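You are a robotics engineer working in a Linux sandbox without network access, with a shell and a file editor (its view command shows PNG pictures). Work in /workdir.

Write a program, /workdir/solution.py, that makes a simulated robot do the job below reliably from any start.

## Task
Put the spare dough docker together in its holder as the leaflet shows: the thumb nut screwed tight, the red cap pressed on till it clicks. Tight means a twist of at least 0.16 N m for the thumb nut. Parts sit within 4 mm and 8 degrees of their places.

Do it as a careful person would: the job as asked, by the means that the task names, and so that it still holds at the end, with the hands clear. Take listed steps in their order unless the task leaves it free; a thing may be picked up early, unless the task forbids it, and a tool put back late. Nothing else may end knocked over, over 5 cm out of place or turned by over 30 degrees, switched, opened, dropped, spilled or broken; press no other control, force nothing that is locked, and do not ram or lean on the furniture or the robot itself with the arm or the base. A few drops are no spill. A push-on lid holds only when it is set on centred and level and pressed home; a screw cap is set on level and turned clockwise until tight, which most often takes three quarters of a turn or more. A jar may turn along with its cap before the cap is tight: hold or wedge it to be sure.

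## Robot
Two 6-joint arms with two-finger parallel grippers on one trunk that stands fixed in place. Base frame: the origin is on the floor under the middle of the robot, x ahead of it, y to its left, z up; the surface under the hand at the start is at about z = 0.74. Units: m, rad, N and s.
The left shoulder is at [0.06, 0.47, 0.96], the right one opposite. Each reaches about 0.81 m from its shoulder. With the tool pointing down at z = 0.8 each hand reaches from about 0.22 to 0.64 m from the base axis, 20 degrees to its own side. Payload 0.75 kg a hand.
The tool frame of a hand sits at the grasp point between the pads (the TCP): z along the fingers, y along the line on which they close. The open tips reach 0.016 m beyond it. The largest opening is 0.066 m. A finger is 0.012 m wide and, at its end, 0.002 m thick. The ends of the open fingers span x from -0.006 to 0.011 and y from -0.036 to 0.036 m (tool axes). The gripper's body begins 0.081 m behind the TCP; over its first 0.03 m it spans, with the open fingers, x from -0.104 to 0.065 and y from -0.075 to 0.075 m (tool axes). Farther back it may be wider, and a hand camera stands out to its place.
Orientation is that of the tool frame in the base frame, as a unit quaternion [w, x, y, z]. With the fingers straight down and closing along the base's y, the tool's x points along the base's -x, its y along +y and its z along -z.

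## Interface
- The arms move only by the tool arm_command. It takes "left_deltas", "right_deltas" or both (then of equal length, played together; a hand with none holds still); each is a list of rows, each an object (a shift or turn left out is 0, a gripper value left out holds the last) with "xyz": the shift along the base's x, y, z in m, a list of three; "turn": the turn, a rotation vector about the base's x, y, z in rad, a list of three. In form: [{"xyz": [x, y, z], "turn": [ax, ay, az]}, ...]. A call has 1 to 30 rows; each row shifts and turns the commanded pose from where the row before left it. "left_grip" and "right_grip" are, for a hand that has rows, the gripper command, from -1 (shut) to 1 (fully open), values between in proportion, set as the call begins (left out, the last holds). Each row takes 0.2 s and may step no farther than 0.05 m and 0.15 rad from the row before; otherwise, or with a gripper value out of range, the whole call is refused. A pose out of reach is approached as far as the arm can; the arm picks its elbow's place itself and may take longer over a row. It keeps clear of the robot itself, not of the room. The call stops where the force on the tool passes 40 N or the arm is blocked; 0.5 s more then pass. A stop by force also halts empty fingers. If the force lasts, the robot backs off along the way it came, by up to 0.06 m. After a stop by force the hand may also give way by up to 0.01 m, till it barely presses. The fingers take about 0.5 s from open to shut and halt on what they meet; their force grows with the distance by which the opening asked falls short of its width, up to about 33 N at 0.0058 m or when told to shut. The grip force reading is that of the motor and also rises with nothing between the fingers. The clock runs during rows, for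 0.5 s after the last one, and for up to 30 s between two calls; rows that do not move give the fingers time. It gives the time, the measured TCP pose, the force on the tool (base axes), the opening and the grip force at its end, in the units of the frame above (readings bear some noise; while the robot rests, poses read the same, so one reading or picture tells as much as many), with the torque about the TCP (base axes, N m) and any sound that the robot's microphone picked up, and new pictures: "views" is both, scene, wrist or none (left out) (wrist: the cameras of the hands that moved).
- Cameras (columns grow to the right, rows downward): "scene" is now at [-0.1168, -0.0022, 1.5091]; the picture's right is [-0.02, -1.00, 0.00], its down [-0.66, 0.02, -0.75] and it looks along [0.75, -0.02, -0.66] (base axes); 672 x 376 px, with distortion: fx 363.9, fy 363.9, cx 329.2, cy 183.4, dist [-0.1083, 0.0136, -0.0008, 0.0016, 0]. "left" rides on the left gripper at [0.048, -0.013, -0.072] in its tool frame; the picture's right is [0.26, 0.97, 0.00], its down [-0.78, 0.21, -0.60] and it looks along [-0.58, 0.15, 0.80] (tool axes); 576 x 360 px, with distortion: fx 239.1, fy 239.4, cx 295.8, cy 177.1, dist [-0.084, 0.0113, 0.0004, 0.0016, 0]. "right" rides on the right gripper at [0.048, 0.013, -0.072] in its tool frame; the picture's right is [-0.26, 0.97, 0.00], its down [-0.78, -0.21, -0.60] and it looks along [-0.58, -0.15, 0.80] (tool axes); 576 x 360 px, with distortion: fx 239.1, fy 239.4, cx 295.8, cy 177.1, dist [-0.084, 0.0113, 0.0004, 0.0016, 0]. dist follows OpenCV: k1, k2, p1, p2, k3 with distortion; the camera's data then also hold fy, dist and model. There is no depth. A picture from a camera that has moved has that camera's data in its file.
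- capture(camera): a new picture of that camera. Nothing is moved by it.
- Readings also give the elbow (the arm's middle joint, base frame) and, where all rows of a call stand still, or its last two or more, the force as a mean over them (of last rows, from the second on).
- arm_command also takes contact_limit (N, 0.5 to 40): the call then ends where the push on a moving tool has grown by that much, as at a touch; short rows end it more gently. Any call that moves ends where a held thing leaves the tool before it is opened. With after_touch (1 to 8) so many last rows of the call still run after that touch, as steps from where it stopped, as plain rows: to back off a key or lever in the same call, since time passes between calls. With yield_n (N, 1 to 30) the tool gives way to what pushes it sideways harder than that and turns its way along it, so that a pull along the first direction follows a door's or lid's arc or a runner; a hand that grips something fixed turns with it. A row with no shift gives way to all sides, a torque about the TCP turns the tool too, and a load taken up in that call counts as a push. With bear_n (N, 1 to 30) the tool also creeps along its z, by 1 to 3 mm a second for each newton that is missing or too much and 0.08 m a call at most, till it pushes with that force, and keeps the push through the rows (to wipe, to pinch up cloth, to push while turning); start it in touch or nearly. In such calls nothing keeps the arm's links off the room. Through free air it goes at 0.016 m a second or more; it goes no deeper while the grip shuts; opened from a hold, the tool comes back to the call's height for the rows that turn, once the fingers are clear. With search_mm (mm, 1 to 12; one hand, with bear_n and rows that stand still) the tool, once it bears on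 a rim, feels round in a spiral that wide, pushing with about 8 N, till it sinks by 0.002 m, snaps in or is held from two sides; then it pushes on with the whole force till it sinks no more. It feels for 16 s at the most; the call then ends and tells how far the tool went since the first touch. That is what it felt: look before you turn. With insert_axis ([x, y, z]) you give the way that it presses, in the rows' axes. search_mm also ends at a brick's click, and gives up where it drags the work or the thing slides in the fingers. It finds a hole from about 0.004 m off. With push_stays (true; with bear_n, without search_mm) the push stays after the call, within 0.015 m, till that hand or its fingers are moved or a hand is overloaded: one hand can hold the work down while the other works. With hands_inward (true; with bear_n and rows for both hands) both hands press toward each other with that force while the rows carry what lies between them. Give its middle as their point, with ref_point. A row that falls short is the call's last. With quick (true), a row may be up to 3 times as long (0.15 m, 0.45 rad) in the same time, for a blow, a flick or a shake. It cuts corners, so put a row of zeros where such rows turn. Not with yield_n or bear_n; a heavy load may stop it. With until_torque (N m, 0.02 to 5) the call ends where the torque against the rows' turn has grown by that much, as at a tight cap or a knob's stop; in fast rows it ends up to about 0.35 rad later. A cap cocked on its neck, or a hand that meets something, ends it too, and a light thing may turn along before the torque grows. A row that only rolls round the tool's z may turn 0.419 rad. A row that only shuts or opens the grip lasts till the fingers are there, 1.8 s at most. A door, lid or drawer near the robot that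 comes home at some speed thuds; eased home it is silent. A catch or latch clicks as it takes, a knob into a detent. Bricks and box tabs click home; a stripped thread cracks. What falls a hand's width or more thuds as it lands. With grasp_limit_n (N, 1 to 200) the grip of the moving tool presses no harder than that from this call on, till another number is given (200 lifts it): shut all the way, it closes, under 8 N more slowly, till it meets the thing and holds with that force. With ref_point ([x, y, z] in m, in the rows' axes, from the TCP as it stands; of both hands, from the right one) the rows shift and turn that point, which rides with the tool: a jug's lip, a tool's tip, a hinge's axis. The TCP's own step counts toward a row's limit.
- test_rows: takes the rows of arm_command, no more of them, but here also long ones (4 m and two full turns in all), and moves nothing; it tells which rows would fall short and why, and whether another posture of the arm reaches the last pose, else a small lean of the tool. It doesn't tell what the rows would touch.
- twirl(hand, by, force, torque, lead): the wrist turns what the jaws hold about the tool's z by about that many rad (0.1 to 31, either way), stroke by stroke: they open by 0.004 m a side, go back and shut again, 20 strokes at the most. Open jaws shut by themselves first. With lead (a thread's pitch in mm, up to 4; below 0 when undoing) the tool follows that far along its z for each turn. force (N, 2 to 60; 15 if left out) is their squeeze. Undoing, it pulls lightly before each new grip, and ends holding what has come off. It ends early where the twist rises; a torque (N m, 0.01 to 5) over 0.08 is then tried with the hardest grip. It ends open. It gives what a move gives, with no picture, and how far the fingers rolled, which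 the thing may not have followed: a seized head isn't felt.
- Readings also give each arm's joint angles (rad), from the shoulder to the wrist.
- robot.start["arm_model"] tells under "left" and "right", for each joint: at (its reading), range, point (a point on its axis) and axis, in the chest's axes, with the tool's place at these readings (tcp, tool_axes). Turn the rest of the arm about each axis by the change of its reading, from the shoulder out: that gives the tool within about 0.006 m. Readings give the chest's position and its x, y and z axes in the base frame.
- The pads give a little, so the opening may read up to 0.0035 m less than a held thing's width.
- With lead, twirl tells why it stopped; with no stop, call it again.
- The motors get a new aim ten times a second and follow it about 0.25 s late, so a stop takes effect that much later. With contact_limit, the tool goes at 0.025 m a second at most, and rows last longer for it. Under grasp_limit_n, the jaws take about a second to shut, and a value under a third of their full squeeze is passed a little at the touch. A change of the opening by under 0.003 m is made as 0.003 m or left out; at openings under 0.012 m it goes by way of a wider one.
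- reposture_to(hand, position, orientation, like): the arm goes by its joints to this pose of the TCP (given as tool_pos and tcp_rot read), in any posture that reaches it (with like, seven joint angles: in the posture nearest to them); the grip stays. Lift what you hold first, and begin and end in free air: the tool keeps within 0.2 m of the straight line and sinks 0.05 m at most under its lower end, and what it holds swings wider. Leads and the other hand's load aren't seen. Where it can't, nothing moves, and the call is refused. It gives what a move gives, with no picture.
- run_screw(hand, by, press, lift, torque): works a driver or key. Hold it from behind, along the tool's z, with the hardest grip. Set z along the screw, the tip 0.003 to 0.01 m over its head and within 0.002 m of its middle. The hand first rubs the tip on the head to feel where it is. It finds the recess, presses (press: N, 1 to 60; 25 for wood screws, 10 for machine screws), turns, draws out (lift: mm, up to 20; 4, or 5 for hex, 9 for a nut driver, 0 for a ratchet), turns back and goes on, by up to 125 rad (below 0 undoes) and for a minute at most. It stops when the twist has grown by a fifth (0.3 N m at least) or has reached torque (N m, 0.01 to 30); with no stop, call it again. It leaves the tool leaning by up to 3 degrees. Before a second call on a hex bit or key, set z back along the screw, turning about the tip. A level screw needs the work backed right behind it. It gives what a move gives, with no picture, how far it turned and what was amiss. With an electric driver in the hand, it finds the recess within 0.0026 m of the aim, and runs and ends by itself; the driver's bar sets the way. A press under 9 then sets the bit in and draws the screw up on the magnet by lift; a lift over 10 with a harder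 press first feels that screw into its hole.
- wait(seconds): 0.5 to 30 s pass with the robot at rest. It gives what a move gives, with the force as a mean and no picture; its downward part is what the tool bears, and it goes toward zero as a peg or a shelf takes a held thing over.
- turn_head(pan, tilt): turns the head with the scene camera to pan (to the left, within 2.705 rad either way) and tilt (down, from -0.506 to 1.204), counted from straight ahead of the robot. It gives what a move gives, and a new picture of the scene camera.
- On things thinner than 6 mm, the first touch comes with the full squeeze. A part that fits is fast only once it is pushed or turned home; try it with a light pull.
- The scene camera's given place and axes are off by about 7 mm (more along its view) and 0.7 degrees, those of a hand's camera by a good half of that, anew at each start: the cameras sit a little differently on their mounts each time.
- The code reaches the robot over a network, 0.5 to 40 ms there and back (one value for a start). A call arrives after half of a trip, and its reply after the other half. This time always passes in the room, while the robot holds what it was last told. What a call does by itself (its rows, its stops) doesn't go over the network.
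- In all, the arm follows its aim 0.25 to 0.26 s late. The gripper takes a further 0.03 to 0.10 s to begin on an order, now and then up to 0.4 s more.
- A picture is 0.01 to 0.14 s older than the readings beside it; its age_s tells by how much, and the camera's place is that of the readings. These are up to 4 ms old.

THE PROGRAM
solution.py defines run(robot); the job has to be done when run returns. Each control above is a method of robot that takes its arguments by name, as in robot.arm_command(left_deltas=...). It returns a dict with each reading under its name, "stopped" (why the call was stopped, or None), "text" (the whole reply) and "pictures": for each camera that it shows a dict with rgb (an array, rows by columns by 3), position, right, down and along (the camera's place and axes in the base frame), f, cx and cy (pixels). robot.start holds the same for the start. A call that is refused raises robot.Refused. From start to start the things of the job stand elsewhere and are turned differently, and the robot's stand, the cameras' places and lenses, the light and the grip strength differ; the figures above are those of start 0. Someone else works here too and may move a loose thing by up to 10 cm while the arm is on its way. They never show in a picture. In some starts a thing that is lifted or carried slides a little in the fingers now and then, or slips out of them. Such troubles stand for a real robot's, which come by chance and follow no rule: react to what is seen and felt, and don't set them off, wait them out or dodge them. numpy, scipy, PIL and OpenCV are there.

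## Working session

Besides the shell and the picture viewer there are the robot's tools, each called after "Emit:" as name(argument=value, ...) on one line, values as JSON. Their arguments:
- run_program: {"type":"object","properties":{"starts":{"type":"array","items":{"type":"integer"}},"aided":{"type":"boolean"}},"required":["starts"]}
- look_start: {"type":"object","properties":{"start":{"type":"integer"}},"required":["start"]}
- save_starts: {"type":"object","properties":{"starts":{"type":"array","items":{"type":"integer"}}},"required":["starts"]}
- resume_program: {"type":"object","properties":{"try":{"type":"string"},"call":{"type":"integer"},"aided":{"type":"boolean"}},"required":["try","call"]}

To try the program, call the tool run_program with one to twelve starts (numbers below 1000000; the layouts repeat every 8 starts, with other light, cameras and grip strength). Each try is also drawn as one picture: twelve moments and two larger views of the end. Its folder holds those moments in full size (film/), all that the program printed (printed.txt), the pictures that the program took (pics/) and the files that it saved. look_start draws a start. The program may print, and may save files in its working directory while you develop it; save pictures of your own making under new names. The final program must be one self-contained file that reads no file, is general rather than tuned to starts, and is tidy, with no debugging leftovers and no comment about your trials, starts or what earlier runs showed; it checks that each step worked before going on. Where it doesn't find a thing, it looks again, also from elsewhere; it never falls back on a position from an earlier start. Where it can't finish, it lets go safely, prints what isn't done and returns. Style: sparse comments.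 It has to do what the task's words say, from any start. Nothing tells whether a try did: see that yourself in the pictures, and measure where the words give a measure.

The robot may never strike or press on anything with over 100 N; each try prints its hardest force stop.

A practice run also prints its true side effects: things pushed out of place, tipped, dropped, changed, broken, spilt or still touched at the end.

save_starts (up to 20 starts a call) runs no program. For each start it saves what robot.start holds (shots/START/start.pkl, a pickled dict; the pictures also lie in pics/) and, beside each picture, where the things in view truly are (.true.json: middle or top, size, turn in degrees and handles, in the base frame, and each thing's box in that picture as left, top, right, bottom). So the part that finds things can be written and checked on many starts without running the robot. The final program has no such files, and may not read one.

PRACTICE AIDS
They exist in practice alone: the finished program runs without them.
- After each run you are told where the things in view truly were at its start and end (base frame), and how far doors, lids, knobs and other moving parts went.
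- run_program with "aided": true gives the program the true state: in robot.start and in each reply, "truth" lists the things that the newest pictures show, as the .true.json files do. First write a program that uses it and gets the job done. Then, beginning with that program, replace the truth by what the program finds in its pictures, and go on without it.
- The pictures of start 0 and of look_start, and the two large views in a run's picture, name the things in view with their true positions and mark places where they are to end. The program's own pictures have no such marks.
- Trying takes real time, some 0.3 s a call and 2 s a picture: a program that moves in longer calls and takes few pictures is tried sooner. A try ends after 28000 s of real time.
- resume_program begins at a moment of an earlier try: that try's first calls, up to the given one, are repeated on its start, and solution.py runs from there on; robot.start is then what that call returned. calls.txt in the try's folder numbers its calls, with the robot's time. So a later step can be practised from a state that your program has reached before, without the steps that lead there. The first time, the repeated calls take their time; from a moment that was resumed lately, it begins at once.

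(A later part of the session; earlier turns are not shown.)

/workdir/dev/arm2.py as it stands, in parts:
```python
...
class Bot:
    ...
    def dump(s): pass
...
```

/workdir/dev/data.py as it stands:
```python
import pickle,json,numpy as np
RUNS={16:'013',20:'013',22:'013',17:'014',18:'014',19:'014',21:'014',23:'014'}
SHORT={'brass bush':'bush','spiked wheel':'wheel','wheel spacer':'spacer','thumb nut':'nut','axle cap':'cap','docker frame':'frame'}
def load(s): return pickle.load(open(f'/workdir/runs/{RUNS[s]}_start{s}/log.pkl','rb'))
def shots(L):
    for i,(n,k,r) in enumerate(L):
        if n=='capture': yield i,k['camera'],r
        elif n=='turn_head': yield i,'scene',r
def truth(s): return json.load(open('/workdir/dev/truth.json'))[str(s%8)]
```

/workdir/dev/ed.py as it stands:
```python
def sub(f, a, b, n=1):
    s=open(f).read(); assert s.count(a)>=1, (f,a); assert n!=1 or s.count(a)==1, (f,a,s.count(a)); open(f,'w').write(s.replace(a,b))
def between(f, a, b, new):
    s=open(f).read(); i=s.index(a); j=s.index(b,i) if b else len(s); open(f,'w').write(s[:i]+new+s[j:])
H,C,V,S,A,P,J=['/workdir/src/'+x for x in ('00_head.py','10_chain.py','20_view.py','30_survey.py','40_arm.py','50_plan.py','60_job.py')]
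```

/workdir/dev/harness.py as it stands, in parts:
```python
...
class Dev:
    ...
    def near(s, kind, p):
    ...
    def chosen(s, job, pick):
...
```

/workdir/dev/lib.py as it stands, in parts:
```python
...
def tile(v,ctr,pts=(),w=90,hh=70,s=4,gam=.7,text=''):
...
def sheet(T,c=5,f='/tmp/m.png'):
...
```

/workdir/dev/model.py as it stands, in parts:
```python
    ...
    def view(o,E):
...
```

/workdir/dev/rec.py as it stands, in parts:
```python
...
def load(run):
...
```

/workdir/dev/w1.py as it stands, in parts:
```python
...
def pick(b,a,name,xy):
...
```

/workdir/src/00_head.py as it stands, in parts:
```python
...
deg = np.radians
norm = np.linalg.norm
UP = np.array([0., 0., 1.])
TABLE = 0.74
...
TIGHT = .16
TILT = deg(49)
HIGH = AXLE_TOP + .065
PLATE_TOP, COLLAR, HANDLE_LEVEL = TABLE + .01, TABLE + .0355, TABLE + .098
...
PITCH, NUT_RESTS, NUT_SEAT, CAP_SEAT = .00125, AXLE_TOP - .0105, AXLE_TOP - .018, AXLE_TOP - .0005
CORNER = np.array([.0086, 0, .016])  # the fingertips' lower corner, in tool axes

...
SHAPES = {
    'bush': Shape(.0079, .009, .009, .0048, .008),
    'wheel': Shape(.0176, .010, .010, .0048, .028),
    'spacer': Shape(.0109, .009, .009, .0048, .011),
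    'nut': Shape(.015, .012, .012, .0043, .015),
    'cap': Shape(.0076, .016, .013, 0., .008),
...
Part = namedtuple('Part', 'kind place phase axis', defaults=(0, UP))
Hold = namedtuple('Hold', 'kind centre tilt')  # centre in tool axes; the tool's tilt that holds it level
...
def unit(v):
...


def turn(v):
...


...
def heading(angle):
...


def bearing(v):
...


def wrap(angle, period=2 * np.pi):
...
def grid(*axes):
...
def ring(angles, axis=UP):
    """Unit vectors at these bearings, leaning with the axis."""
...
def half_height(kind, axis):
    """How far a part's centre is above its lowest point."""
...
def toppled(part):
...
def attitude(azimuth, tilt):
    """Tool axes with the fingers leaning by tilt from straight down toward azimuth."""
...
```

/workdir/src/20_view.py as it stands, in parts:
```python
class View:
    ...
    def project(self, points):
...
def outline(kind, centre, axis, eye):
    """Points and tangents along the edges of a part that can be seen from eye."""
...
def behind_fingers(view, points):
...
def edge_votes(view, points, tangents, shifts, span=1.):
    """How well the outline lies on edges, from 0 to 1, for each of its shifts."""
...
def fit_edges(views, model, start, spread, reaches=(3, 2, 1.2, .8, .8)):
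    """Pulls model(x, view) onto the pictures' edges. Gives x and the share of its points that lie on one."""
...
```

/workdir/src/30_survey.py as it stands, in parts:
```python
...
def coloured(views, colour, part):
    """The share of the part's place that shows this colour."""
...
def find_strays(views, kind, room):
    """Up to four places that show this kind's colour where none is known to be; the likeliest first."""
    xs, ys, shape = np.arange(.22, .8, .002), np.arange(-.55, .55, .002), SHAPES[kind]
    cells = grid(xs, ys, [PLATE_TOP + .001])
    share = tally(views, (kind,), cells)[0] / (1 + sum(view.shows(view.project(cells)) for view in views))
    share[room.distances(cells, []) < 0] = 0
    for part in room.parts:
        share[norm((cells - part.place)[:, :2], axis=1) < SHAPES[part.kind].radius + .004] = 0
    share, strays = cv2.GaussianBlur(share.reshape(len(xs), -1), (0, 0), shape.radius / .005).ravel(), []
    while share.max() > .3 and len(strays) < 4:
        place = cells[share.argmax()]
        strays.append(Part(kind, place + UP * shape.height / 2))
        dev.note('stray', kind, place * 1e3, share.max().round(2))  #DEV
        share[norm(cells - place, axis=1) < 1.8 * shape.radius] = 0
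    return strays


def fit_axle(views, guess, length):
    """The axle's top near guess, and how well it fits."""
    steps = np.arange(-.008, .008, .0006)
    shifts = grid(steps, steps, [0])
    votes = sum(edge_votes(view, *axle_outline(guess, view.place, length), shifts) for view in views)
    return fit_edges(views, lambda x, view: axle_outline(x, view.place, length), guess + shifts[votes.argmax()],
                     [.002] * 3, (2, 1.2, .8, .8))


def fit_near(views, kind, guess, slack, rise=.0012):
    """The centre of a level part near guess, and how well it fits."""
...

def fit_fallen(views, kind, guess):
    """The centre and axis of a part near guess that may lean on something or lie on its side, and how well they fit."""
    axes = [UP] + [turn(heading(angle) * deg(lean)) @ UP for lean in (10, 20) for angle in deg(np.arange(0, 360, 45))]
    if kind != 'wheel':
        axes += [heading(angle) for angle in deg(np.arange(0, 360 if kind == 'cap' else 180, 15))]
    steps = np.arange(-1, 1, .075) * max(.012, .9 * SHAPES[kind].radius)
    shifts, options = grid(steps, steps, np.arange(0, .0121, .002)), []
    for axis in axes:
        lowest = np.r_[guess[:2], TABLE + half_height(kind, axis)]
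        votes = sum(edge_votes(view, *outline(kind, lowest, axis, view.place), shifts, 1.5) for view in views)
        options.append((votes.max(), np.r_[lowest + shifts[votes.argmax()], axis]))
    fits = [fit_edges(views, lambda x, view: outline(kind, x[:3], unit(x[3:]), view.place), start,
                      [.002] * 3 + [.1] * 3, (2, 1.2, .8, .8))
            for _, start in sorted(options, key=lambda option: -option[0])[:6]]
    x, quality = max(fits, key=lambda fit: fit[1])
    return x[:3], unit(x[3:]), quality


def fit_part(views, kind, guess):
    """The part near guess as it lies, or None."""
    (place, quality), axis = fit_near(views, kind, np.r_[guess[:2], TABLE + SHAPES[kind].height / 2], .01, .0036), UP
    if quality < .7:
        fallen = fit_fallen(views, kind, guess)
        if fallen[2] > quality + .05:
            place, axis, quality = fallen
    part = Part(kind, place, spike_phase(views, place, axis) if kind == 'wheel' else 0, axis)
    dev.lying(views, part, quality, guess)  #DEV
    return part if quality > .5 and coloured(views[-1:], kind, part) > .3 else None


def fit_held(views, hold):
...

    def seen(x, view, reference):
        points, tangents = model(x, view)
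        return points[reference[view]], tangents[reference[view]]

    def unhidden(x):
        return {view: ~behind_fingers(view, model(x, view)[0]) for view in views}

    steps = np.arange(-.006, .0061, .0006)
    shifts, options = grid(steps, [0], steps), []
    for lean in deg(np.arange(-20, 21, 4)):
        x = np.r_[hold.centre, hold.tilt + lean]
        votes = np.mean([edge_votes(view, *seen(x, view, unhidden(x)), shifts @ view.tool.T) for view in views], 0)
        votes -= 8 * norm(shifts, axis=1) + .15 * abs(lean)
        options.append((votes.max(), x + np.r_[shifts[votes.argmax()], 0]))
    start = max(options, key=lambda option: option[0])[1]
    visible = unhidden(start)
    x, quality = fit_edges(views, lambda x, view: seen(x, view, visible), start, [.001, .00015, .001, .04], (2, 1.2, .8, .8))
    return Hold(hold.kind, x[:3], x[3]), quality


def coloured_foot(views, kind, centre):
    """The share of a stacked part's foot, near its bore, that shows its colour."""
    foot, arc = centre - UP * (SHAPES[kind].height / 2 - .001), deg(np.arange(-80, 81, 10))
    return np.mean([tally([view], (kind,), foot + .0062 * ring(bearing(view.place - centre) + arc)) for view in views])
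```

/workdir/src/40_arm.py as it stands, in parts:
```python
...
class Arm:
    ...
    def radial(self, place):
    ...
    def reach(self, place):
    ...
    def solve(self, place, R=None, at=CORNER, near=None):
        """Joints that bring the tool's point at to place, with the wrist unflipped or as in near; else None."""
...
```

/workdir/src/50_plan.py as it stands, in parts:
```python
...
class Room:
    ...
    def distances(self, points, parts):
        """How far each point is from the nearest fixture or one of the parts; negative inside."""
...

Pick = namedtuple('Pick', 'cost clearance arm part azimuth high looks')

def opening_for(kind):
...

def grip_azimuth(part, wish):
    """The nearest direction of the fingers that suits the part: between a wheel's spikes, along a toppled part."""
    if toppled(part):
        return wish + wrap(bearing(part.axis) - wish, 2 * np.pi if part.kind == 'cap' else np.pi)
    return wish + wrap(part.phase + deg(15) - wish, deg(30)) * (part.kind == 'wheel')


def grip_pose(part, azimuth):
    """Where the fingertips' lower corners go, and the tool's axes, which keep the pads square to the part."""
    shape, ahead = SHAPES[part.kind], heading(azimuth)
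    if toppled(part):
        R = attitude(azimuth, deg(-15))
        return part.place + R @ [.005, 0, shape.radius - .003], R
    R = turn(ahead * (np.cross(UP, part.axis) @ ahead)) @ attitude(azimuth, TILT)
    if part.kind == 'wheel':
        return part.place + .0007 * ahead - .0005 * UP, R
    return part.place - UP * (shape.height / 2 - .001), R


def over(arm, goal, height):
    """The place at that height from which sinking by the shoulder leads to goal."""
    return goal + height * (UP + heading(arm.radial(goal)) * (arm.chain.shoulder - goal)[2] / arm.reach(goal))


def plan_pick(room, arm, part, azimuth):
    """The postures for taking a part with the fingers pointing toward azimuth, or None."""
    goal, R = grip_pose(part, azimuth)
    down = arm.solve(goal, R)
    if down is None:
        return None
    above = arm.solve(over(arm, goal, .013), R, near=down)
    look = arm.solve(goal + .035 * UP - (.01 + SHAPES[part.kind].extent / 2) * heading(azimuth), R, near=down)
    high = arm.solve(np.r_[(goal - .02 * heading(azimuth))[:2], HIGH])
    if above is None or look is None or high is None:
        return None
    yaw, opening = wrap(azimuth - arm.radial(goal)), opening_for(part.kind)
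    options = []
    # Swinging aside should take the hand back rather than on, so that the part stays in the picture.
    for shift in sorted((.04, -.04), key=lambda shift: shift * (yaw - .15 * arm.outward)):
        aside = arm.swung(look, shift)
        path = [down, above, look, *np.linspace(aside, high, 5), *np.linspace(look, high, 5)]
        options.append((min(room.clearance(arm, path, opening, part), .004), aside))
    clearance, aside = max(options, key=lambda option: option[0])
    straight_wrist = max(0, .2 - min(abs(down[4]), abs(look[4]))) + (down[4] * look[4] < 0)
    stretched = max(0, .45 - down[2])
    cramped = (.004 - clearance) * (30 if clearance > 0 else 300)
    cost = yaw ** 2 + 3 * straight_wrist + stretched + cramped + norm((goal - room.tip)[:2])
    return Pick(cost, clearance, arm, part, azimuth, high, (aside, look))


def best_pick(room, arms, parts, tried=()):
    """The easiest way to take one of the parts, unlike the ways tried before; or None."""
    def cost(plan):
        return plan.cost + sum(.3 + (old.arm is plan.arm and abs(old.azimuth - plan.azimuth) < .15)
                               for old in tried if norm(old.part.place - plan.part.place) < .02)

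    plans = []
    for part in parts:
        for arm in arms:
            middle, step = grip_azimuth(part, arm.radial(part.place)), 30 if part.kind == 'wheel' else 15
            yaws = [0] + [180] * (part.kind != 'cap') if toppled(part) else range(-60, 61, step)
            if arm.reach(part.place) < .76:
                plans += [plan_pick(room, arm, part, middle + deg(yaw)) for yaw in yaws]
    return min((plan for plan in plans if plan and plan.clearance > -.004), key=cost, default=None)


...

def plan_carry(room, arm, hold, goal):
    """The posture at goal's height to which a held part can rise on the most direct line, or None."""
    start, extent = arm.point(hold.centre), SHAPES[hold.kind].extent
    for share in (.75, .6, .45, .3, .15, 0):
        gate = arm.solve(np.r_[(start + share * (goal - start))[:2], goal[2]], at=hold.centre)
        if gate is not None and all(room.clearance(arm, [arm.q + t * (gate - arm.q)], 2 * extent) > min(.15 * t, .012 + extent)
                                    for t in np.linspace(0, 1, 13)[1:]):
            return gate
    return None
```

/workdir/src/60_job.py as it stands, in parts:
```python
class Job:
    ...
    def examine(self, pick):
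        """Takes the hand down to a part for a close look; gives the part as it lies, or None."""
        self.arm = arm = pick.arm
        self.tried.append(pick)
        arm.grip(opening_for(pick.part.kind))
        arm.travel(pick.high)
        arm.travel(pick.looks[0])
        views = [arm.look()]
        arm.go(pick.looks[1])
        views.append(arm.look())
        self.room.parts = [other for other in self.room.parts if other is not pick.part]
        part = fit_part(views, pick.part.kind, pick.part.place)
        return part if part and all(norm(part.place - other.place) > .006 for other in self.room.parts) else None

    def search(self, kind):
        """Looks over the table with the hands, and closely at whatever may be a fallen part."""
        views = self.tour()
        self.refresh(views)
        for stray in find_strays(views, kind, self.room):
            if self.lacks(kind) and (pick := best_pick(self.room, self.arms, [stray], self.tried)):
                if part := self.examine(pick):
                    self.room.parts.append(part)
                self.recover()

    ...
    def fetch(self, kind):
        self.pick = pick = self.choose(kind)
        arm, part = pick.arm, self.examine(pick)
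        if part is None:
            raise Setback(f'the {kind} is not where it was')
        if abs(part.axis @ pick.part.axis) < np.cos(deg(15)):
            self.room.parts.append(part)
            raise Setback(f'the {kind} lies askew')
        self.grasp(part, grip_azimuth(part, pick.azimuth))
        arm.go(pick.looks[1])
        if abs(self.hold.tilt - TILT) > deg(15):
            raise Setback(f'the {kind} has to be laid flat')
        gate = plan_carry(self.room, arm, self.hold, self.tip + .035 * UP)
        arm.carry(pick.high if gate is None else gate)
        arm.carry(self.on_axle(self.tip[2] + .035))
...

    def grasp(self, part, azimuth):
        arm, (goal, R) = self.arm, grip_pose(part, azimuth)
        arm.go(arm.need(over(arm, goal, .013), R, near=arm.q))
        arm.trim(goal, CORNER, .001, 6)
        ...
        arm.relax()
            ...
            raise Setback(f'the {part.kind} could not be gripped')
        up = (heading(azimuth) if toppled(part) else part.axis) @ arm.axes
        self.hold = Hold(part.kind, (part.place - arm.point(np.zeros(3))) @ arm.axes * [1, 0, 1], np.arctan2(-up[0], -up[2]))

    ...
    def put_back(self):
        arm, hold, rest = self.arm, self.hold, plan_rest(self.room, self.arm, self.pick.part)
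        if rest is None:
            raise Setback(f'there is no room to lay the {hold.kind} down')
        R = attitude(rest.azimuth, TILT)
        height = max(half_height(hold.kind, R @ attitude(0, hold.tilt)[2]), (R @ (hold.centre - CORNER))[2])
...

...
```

```bash
cd /workdir; cat > dev/story.py <<'E'
import sys,re,glob
for d in sorted(glob.glob(f'/workdir/runs/{sys.argv[1]}*')):
    print('#####',d[-11:]); cur=None; out=[]
    def flush():
        t=' '.join(out)
        if cur and (len(sys.argv)>2 or len(re.findall(r'\|',t))>1 or 'GAVE' in t or re.search(r'L(?:[5-9]|\d\d)',t)): print(cur,t[:420])
    for l in open(d+'/printed.txt'):
        if m:=re.match(r'== (\d+) (\w+)',l):
            if m.group(1)+m.group(2)!=cur: flush(); out=[]; cur=m.group(1)+m.group(2)
        elif m:=re.match(r'SETBACK (.*)',l):
            t=re.sub(r'the (bush|wheel|spacer|nut|cap) ','',m.group(1)); t='DROP' if t.startswith('DROP') else re.sub(r'.*(left the tool|passed its limit).*',r'\1',t); out.append('|'+t.replace('was not found within reach','NF').replace('is not where it was','GONE'))
        elif m:=re.search(r'lying #(\d+) .*?\[(.*?)\] .* lean (\d+) q (\S+)',l):
            out.append(f"#{m.group(1)}({','.join(str(round(float(x))) for x in m.group(2).split())} L{m.group(3)} q{m.group(4)[1:]})")
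        elif m:=re.search(r'STRAY \w+ (\w+) \[(.*?)\] .* tilt (\d+)',l):
            out.append(f"T{m.group(1)[0]}[{','.join(str(round(float(x))) for x in m.group(2).split())} t{m.group(3)}]")
        elif 'GAVE UP' in l: out.append('GAVE'); flush(); cur=None
    flush()
E
python3 dev/story.py 026
```

```text
##### 026_start64
3wheel #294(566,137,744 L0 q.75) |DROP #361(574,0,748 L13 q.75) Tw[523,24,745 t0] Tw[571,-2,749 t13] #372(477,256,744 L0 q.74)
7wheel #642(525,28,745 L0 q.64) |DROP #709(564,32,764 L20 q.63) #720(567,26,765 L23 q.59) |could not be gripped #783(560,37,750 L20 q.38) #794(578,6,744 L0 q.80)
10spacer #1045(595,-156,745 L0 q.94) |DROP Ts[572,-167,751 t90] #1112(576,-165,752 L90 q.85) |lies askew #1124(576,-165,752 L89 q.98) |has to be laid flat Ts[508,-169,744 t0] #1147(512,-168,745 L0 q.96)
11wheel |NF |NF |NF |NF |NF |NF |NF |NF GAVE
11bush #1568(669,-128,745 L0 q.86) |DROP Tb[629,-163,748 t90] #1589(633,-161,748 L90 q.91) |lies askew |NF #1649(633,-161,749 L89 q.89) |lies askew |NF #1709(633,-161,749 L90 q.84) |lies askew |NF #1769(633,-161,749 L90 q.92) |lies askew GAVE
##### 026_start65
6spacer #526(582,-102,746 L0 q.98) |DROP Ts[633,-82,744 t180] #547(503,-119,757 L27 q.32) |GONE Ts[439,-90,744 t0] #559(435,-96,745 L0 q.73)
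11wheel #943(560,107,746 L0 q.82) |DROP Tw[524,135,745 t180] #964(528,56,752 L18 q.73) |GONE #976(519,131,746 L0 q.82)
12bush #1014(590,-53,750 L92 q.79) |lies askew |NF #1074(586,-51,751 L90 q.72) |lies askew |NF #1088(495,-13,746 L21 q.60) |lies askew #1100(502,-14,744 L22 q.63) |has to be laid flat |DROP #1167(591,-51,749 L90 q.86) |lies askew GAVE
##### 026_start66
3wheel #293(586,205,745 L0 q.80) |DROP Tw[490,171,745 t0] #314(490,175,745 L0 q.74) |could not be gripped #378(678,203,746 L0 q.70) #389(593,318,745 L0 q.26) #400(466,255,745 L0 q.76)
5wheel #538(673,204,747 L10 q.42) #549(606,327,747 L12 q.34) #560(611,332,745 L0 q.76) |DROP #626(672,201,749 L2 q.49) Tw[559,106,745 t0] #637(559,110,745 L0 q.77) |left the tool #699(672,211,750 L10 q.36) Tw[527,98,749 t13] #710(404,367,744 L0 q.74) |could not be gripped #774(672,211,749 L5 q.52) #785(527,102,749 L13 q.76)
9wheel #1064(680,204,745 L0 q.75) |GONE #1122(582,-6,756 L23 q.49) #1133(679,203,746 L0 q.70) #1144(680,204,745 L0 q.81) |DROP Tw[198,225,745 t0] |NF |NF #1309(212,224,753 L21 q.23) |NF |NF |NF |NF GAVE
10wheel #1571(225,218,758 L10 q.32) |NF |NF #1678(213,214,742 L0 q.30) |NF |NF |NF #1833(204,224,752 L20 q.36) |NF |NF |NF GAVE
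##### 026_start67
0bush #58(662,-160,744 L0 q.92) |DROP Tb[626,-122,748 t90] #79(625,-113,747 L90 q.88) |lies askew #91(524,-21,744 L0 q.87)
1wheel #137(505,147,745 L0 q.74) |DROP Tw[518,173,745 t180] #161(410,134,745 L0 q.69) |left the tool
5wheel #389(628,205,744 L0 q.80) |DROP Tw[651,174,745 t0] #413(659,195,759 L19 q.66) |GONE #471(351,286,744 L0 q.72)
10spacer #934(474,-35,751 L90 q.86) |lies askew #946(474,-35,751 L91 q.95) |has to be laid flat |DROP Ts[475,-2,744 t0] #1013(471,5,744 L0 q.92)
11wheel |NF |NF #1196(560,75,755 L20 q.60) |NF |NF |NF |NF |NF |NF GAVE
11bush |NF #1498(625,-112,747 L91 q.86) |lies askew |NF #1558(625,-113,748 L90 q.89) |lies askew |NF #1618(625,-113,748 L90 q.89) |lies askew |NF #1678(625,-113,748 L91 q.84) |lies askew GAVE
11nut #1691(526,-232,746 L0 q.80) |DROP Tn[557,-195,755 t90] #1713(580,658,764 L92 q.27) |GONE #1771(557,-186,754 L90 q.77) |GONE #1829(557,-187,754 L90 q.78) |GONE #1887(557,-187,754 L91 q.89) |GONE #1945(557,-188,755 L90 q.77) |GONE #2003(558,-187,754 L90 q.72) |GONE #2061(558,-186,754 L91 q.73) |GONE GAVE
##### 026_start68
5wheel #353(681,76,763 L22 q.19) |GONE #365(604,233,744 L0 q.71) |DROP #385(543,31,745 L1 q.71)
9wheel #606(232,-251,745 L0 q.01) |GONE #664(225,-257,744 L0 q.57) #675(228,-265,741 L0 q.07) |GONE #733(224,-255,746 L0 q.70) #744(225,-258,744 L0 q.71) |could not be gripped Tw[209,-260,745 t0] |NF |NF |NF |NF |NF GAVE
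10wheel |NF |NF |NF |NF |NF |NF |NF |NF GAVE
##### 026_start69
3wheel #385(454,129,744 L0 q.73) |DROP #452(481,30,748 L12 q.70) Tw[478,28,748 t168] Tw[520,30,745 t0] #463(546,161,746 L0 q.78)
6spacer #623(517,-336,745 L0 q.95) |DROP #645(519,-302,752 L90 q.92) |lies askew #657(487,-173,745 L0 q.97)
10spacer #875(520,-301,752 L90 q.94) |has to be laid flat |DROP Ts[535,-353,744 t0] #896(538,-349,746 L0 q.97)
12bush #998(606,-149,748 L90 q.91) |lies askew |NF #1058(607,-149,748 L90 q.89) |lies askew |NF #1118(607,-150,749 L90 q.91) |lies askew |NF #1178(606,-149,748 L90 q.90) |lies askew |NF GAVE
13cap Tn[547,-300,746 t0] #1247(658,-373,749 L0 q.98) |DROP Tc[605,-166,748 t90] #1268(606,-166,749 L90 q.89) |lies askew #1280(610,-160,749 L89 q.97) |the right arm cannot reach there #1338(609,-161,748 L90 q.86) |lies askew |NF #1398(608,-163,748 L90 q.95) |lies askew |NF #1458(607,-165,749 L90 q.92) |lies askew GAVE
```

```bash
cd /workdir; cat > dev/wg.py <<'E'
import re,glob,sys,numpy as np
np.set_printoptions(precision=2,suppress=True,linewidth=180)
rows=[]
for d in sorted(sum((glob.glob(f'/workdir/runs/{r}*') for r in sys.argv[1:]),[])):
    kind=None; last=None; ev=0; yaw=0
    for l in open(d+'/printed.txt'):
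        if m:=re.match(r'== (?:\d+|DROP) (\w+)',l): kind=m.group(1)
        if 'lying' in l: ev=0; last=None; yaw=float(re.search(r' yaw (\S+) clr',l).group(1))
        if m:=re.match(r' +(?:sink|trimmed|risen) #\d+ r\d+ \[(.*?)\].*F\[(.*?)\]',l): last=np.array((m.group(1)+' '+m.group(2)).split(),float)
        if m:=re.search(r'arm_command.*limit at (\d+) N',l): ev=int(m.group(1))
        if (m:=re.match(r' +shut .*?#\d+ r\d+ \[(.*?)\].*F\[(.*?)\].* w(\S+)',l)) and kind=='wheel' and last is not None:
            rows.append((d[-11:],np.r_[last[:3],last[5],np.array(m.group(1).split(),float),float(m.group(3)),yaw,ev]))
A=np.array([r[1] for r in rows]); print(len(A)); ok=A[:,-1]==0
print('mean',A[ok].mean(0)); print('std ',A[ok].std(0))
for n,r in rows:
    if r[-1] or not 32<r[7]<34: print(n,r)
for lo,hi in ((-4,-1.5),(-1.5,-.8),(-.8,-.2),(-.2,.4),(.4,3)):
    m=(A[:,2]>lo)&(A[:,2]<=hi); print(lo,hi,m.sum(),'events',(A[m,-1]>0).sum(),'shut z',A[m&ok,6].mean().round(2),A[m&ok,6].std().round(2))
E
python3 dev/wg.py 019 021 022 023 024 025 026
```

```text
368
mean [-0.2  -0.06 -0.57  2.27  0.48 -0.13  0.8  32.67 -0.22  0.  ]
std  [ 0.65  0.78  0.89  1.33  0.85  1.12  0.72  2.98 10.29  0.  ]
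019_start24 [-0.2  0.1 -0.3  4.2  1.7 -1.1  3.  39.  11.  40. ]
019_start28 [-0.1 -0.5 -0.4  1.7  4.4 -1.8  7.2  0.   2.   0. ]
025_start57 [-1.3 -0.3 -0.9  2.5 -0.6 -0.3  0.4 33.1  7.  40. ]
025_start63 [-0.4 -0.2 -1.5  3.4 -0.1 -0.5  0.3 37.  -8.  40. ]
026_start64 [ -0.5  -0.7  -0.4   0.5  -1.2  -0.1  -1.3   0.  -19.    0. ]
026_start66 [  0.2  -0.2  -2.2   2.1  57.3   8.8 160.5  43.2  -6.  230. ]
026_start66 [ 0.6  0.8 -0.4  3.   2.1  0.2  1.3 37.8  6.  40. ]
026_start68 [  2.9  -8.8   3.4  13.6   5.2 -15.1   4.4   0.   49.    0. ]
-4 -1.5 71 events 2 shut z 0.57 0.41
-1.5 -0.8 98 events 1 shut z 0.69 0.55
-0.8 -0.2 81 events 2 shut z 0.75 0.91
-0.2 0.4 65 events 0 shut z 0.92 0.57
0.4 3 51 events 0 shut z 1.14 0.73
```

```bash
cd /workdir
python3 - <<'E'
exec(open('dev/ed.py').read())
sub(H,"TILT = deg(49)\n","TILT, STEEP = deg(49), deg(-15)\n")
between(S,"def fit_fallen","def fit_part",'''def only(model, chosen):
    """The model with just the points that are chosen for each view."""
    return lambda x, view: tuple(array[chosen[view]] for array in model(x, view))


def fit_fallen(views, kind, guess):
    """The centre and axis of a part near guess that may lean or lie on its side, and how well they fit."""
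    def model(x, view):
        return outline(kind, x[:3], unit(x[3:]), view.place)

    def thinned(x):
        """Points that fall together in the picture count as one."""
        cells = {view: (view.project(model(x, view)[0]) / 3).round() for view in views}
        return only(model, {view: np.unique(cells[view], axis=0, return_index=True)[1] for view in views})

    axes = [UP] + [unit(UP + lean * way) for lean in (.18, .36) for way in ring(deg(np.arange(0, 360, 45)))]
    if kind != 'wheel':
        axes += list(ring(deg(np.arange(0, 360 if kind == 'cap' else 180, 15))))
    steps = np.arange(-1, 1, .075) * max(.012, .9 * SHAPES[kind].radius)
    shifts, options = grid(steps, steps, np.arange(0, .0121, .002)), []
    for axis in axes:
        x = np.r_[guess[:2], TABLE + half_height(kind, axis), axis]
        votes = sum(edge_votes(view, *thinned(x)(x, view), shifts, 1.5) for view in views)
        options.append((votes.max(), x + np.r_[shifts[votes.argmax()], 0, 0, 0]))
    starts = [x for _, x in sorted(options, key=lambda option: -option[0])[:6]]
    x, quality = max((fit_edges(views, thinned(x), x, [.002] * 3 + [.1] * 3, FINE) for x in starts), key=lambda fit: fit[1])
    return x[:3], unit(x[3:]), quality


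''')
between(S,"    def seen(x, view, reference)","def coloured_foot",'''    def unhidden(x):
        return only(model, {view: ~behind_fingers(view, model(x, view)[0]) for view in views})

    steps = np.arange(-.006, .0061, .0006)
    shifts, options = grid(steps, [0], steps), []
    for lean in deg(np.arange(-20, 21, 4)):
        x = np.r_[hold.centre, hold.tilt + lean]
        votes = np.mean([edge_votes(view, *unhidden(x)(x, view), shifts @ view.tool.T) for view in views], 0)
        votes -= 8 * norm(shifts, axis=1) + .15 * abs(lean)
        options.append((votes.max(), x + np.r_[shifts[votes.argmax()], 0]))
    start = max(options, key=lambda option: option[0])[1]
    x, quality = fit_edges(views, unhidden(start), start, [.001, .00015, .001, .04], FINE)
    return Hold(hold.kind, x[:3], x[3]), quality


''')
sub(S,"guess + shifts[votes.argmax()],\n                     [.002] * 3, (2, 1.2, .8, .8))","guess + shifts[votes.argmax()],\n                     [.002] * 3, FINE)",2)
sub(H,"CORNER = np","FINE = (2, 1.2, .8, .8)  # how many pixels a close fit looks for edges, round by round\nCORNER = np")
sub(S,"share.max() > .3 and","share.max() > .4 and")
sub(P,"'cost clearance arm part azimuth high looks'","'cost clearance arm part azimuth tilt high looks'")
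between(P,"def grip_azimuth","def over(",'''def grip_azimuth(part, wish):
    """The nearest direction of the fingers that suits the part: between a wheel's spikes, along a toppled part."""
    if toppled(part):
        return wish + np.clip(wrap(bearing(part.axis) - wish, np.pi), -.1, .1)
    return wish + wrap(part.phase + deg(15) - wish, deg(30)) * (part.kind == 'wheel')


def grips(part, radial, tilt):
    """Azimuths and tilts of the fingers. Changing the tilt for the other one sets a toppled part upright."""
    if toppled(part):
        ends = [0] if part.kind == 'cap' else [0, np.pi]
        return [(bearing(part.axis) + end + offset, lean) for end in ends
                for offset, lean in ((0, STEEP), (np.pi, TILT), (np.pi - .3, TILT), (np.pi + .3, TILT))]
    return [(grip_azimuth(part, radial) + deg(yaw), tilt) for yaw in range(-60, 61, 30 if part.kind == 'wheel' else 15)]


def grip_pose(part, azimuth, tilt):
    """Where the fingertips' lower corners go, and the tool's axes, which keep the pads square to the part."""
    shape, ahead, R = SHAPES[part.kind], heading(azimuth), attitude(azimuth, tilt)
    if toppled(part):
        return part.place + R @ [.005, 0, shape.radius - .003], R
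    offset = .0007 * ahead - .0005 * UP if part.kind == 'wheel' else (.001 - shape.height / 2) * UP
    return part.place + offset, turn(ahead * (np.cross(UP, part.axis) @ ahead)) @ R


''')
sub(P,"def plan_pick(room, arm, part, azimuth):","def plan_pick(room, arm, part, azimuth, tilt):")
sub(P,'''    goal, R = grip_pose(part, azimuth)
    down = arm.solve(goal, R)
    if down is None:
''','''    goal, R = grip_pose(part, azimuth, tilt)
    yaw, opening = wrap(azimuth - arm.radial(part.place)), opening_for(part.kind)
    down = arm.solve(goal, R)
    if down is None or tilt == TILT and abs(yaw) > deg(80):
''')
sub(P,"    yaw, opening = wrap(azimuth - arm.radial(goal)), opening_for(part.kind)\n","")
sub(P,"arm, part, azimuth, high, (aside","arm, part, azimuth, tilt, high, (aside")
between(P,"def best_pick","def plan_carry",'''def best_pick(room, arms, parts, tried=(), tilt=TILT):
    """The easiest way to take one of the parts, unlike the ways tried before; or None."""
    def cost(plan):
        return plan.cost + sum(.3 + (old.arm is plan.arm and abs(wrap(old.azimuth - plan.azimuth)) < .15)
                               for old in tried if norm(old.part.place - plan.part.place) < .02)

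    plans = [plan_pick(room, arm, part, *grip) for part in parts for arm in arms if arm.reach(part.place) < .76
             for grip in grips(part, arm.radial(part.place), tilt)]
    return min((plan for plan in plans if plan and plan.clearance > -.004), key=cost, default=None)


def plan_rest(room, arm, hold, near):
    """A way to lay the held part flat on a free spot, or None."""
    shape = SHAPES[hold.kind]
    spots = np.r_[near[:2], TABLE] + grid([-.16, -.08, 0, .08], [-.08, 0, .08], [0])
    free = spots[(room.distances(spots, room.parts) > shape.extent + .025) & (spots[:, 0] > .33)]
    return best_pick(room, [arm], [Part(hold.kind, spot + UP * shape.height / 2) for spot in free],
                     tilt=min((TILT, STEEP), key=lambda tilt: abs(tilt - hold.tilt)))


''')
sub(J,"plan_rest(self.room, self.arm, self.pick.part)","plan_rest(self.room, self.arm, self.hold, self.pick.part.place)")
sub(J,"R = attitude(rest.azimuth, TILT)","R = attitude(rest.azimuth, rest.tilt)")
sub(J,"self.grasp(part, grip_azimuth(part, pick.azimuth))","self.grasp(part, grip_azimuth(part, pick.azimuth), pick.tilt)")
sub(J,"def grasp(self, part, azimuth):\n        arm, (goal, R) = self.arm, grip_pose(part, azimuth)","def grasp(self, part, azimuth, tilt):\n        arm, (goal, R) = self.arm, grip_pose(part, azimuth, tilt)")
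sub(J,"(heading(azimuth) if toppled(part) else part.axis)","(-np.sign(tilt) * heading(azimuth) if toppled(part) else part.axis)")
between(J,"        self.room.parts = [other for other in self.room.parts if other is not pick.part]","    def search",'''        part = fit_part(views, pick.part.kind, pick.part.place)
        self.room.parts = [other for other in self.room.parts
                           if other is not pick.part and not (part and norm(other.place - part.place) < .008)]
        return part

''')
E
cat > /tmp/t4.py <<'E'
from rec import *
import pickle
out=[]
for run in sys.argv[2:]:
    D=load(run); seen=[]
    for r in D['rec']:
        if r[0]!='lying': continue
        V,part,q,guess=r[1:5]; p=Part(*part); kind=p.kind
        if p.axis[2]>.996 and q>.6: continue
        if sum(norm(p.place-s)<.003 for s in seen)>=2: continue
        seen.append(p.place)
        _,q0=fit_near(V,kind,np.r_[guess[:2],TABLE+SHAPES[kind].height/2],.01,.0036)
        pl,ax,q2=fit_fallen(V,kind,guess); c=coloured(V[1:],kind,Part(kind,pl,0,ax)); tb=coloured(V[1:],'table',Part(kind,pl,0,ax))
        out.append((kind,q2,tile(V[1],pl,outline(kind,pl,ax,V[1].place)[0],w=110,hh=80,s=2,text=f'{run[-2:]} {q0:.2f} {q:.2f} >{q2:.2f} c{c:.1f} {np.degrees(np.arccos(ax[2])):.0f}')))
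pickle.dump(out,open(sys.argv[1],'wb'))
E
cd dev; export OMP_NUM_THREADS=1; (PYTHONPATH=$PYTHONPATH:/workdir/dev python3 /tmp/t4.py /tmp/a.pkl 026_start6{4,5,6} 025_start62 &  PYTHONPATH=$PYTHONPATH:/workdir/dev python3 /tmp/t4.py /tmp/b.pkl 026_start6{7,8,9} 025_start5{7,9}; wait); PYTHONPATH=$PYTHONPATH:/workdir/dev python3 -c "
from lib import *; import pickle
o=sorted(pickle.load(open('/tmp/a.pkl','rb'))+pickle.load(open('/tmp/b.pkl','rb')),key=lambda t:(t[0]!='wheel',-t[1])); print(len(o)); sheet([t[2] for t in o],8)"
```

```text
Traceback (most recent call last):
AttributeError: 'tuple' object has no attribute 'ndim'

During handling of the above exception, another exception occurred:

Traceback (most recent call last):
  File "/tmp/t4.py", line 12, in <module>
    _,q0=fit_near(V,kind,np.r_[guess[:2],TABLE+SHAPES[kind].height/2],.01,.0036)
                         ~~~~~^^^^^^^^^^^^^^^^^^^^^^^^^^^^^^^^^^^^^^^
ValueError: setting an array element with a sequence. The requested array has an inhomogeneous shape after 1 dimensions. The detected shape was (2,) + inhomogeneous part.
Traceback (most recent call last):
AttributeError: 'tuple' object has no attribute 'ndim'

During handling of the above exception, another exception occurred:

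Traceback (most recent call last):
  File "/tmp/t4.py", line 12, in <module>
    _,q0=fit_near(V,kind,np.r_[guess[:2],TABLE+SHAPES[kind].height/2],.01,.0036)
                         ~~~~~^^^^^^^^^^^^^^^^^^^^^^^^^^^^^^^^^^^^^^^
ValueError: setting an array element with a sequence. The requested array has an inhomogeneous shape after 1 dimensions. The detected shape was (2,) + inhomogeneous part.
Traceback (most recent call last):
  File "<string>", line 3, in <module>
    o=sorted(pickle.load(open('/tmp/a.pkl','rb'))+pickle.load(open('/tmp/b.pkl','rb')),key=lambda t:(t[0]!='wheel',-t[1])); print(len(o)); sheet([t[2] for t in o],8)
                         ~~~~^^^^^^^^^^^^^^^^^^^
FileNotFoundError: [Errno 2] No such file or directory: '/tmp/a.pkl'
```

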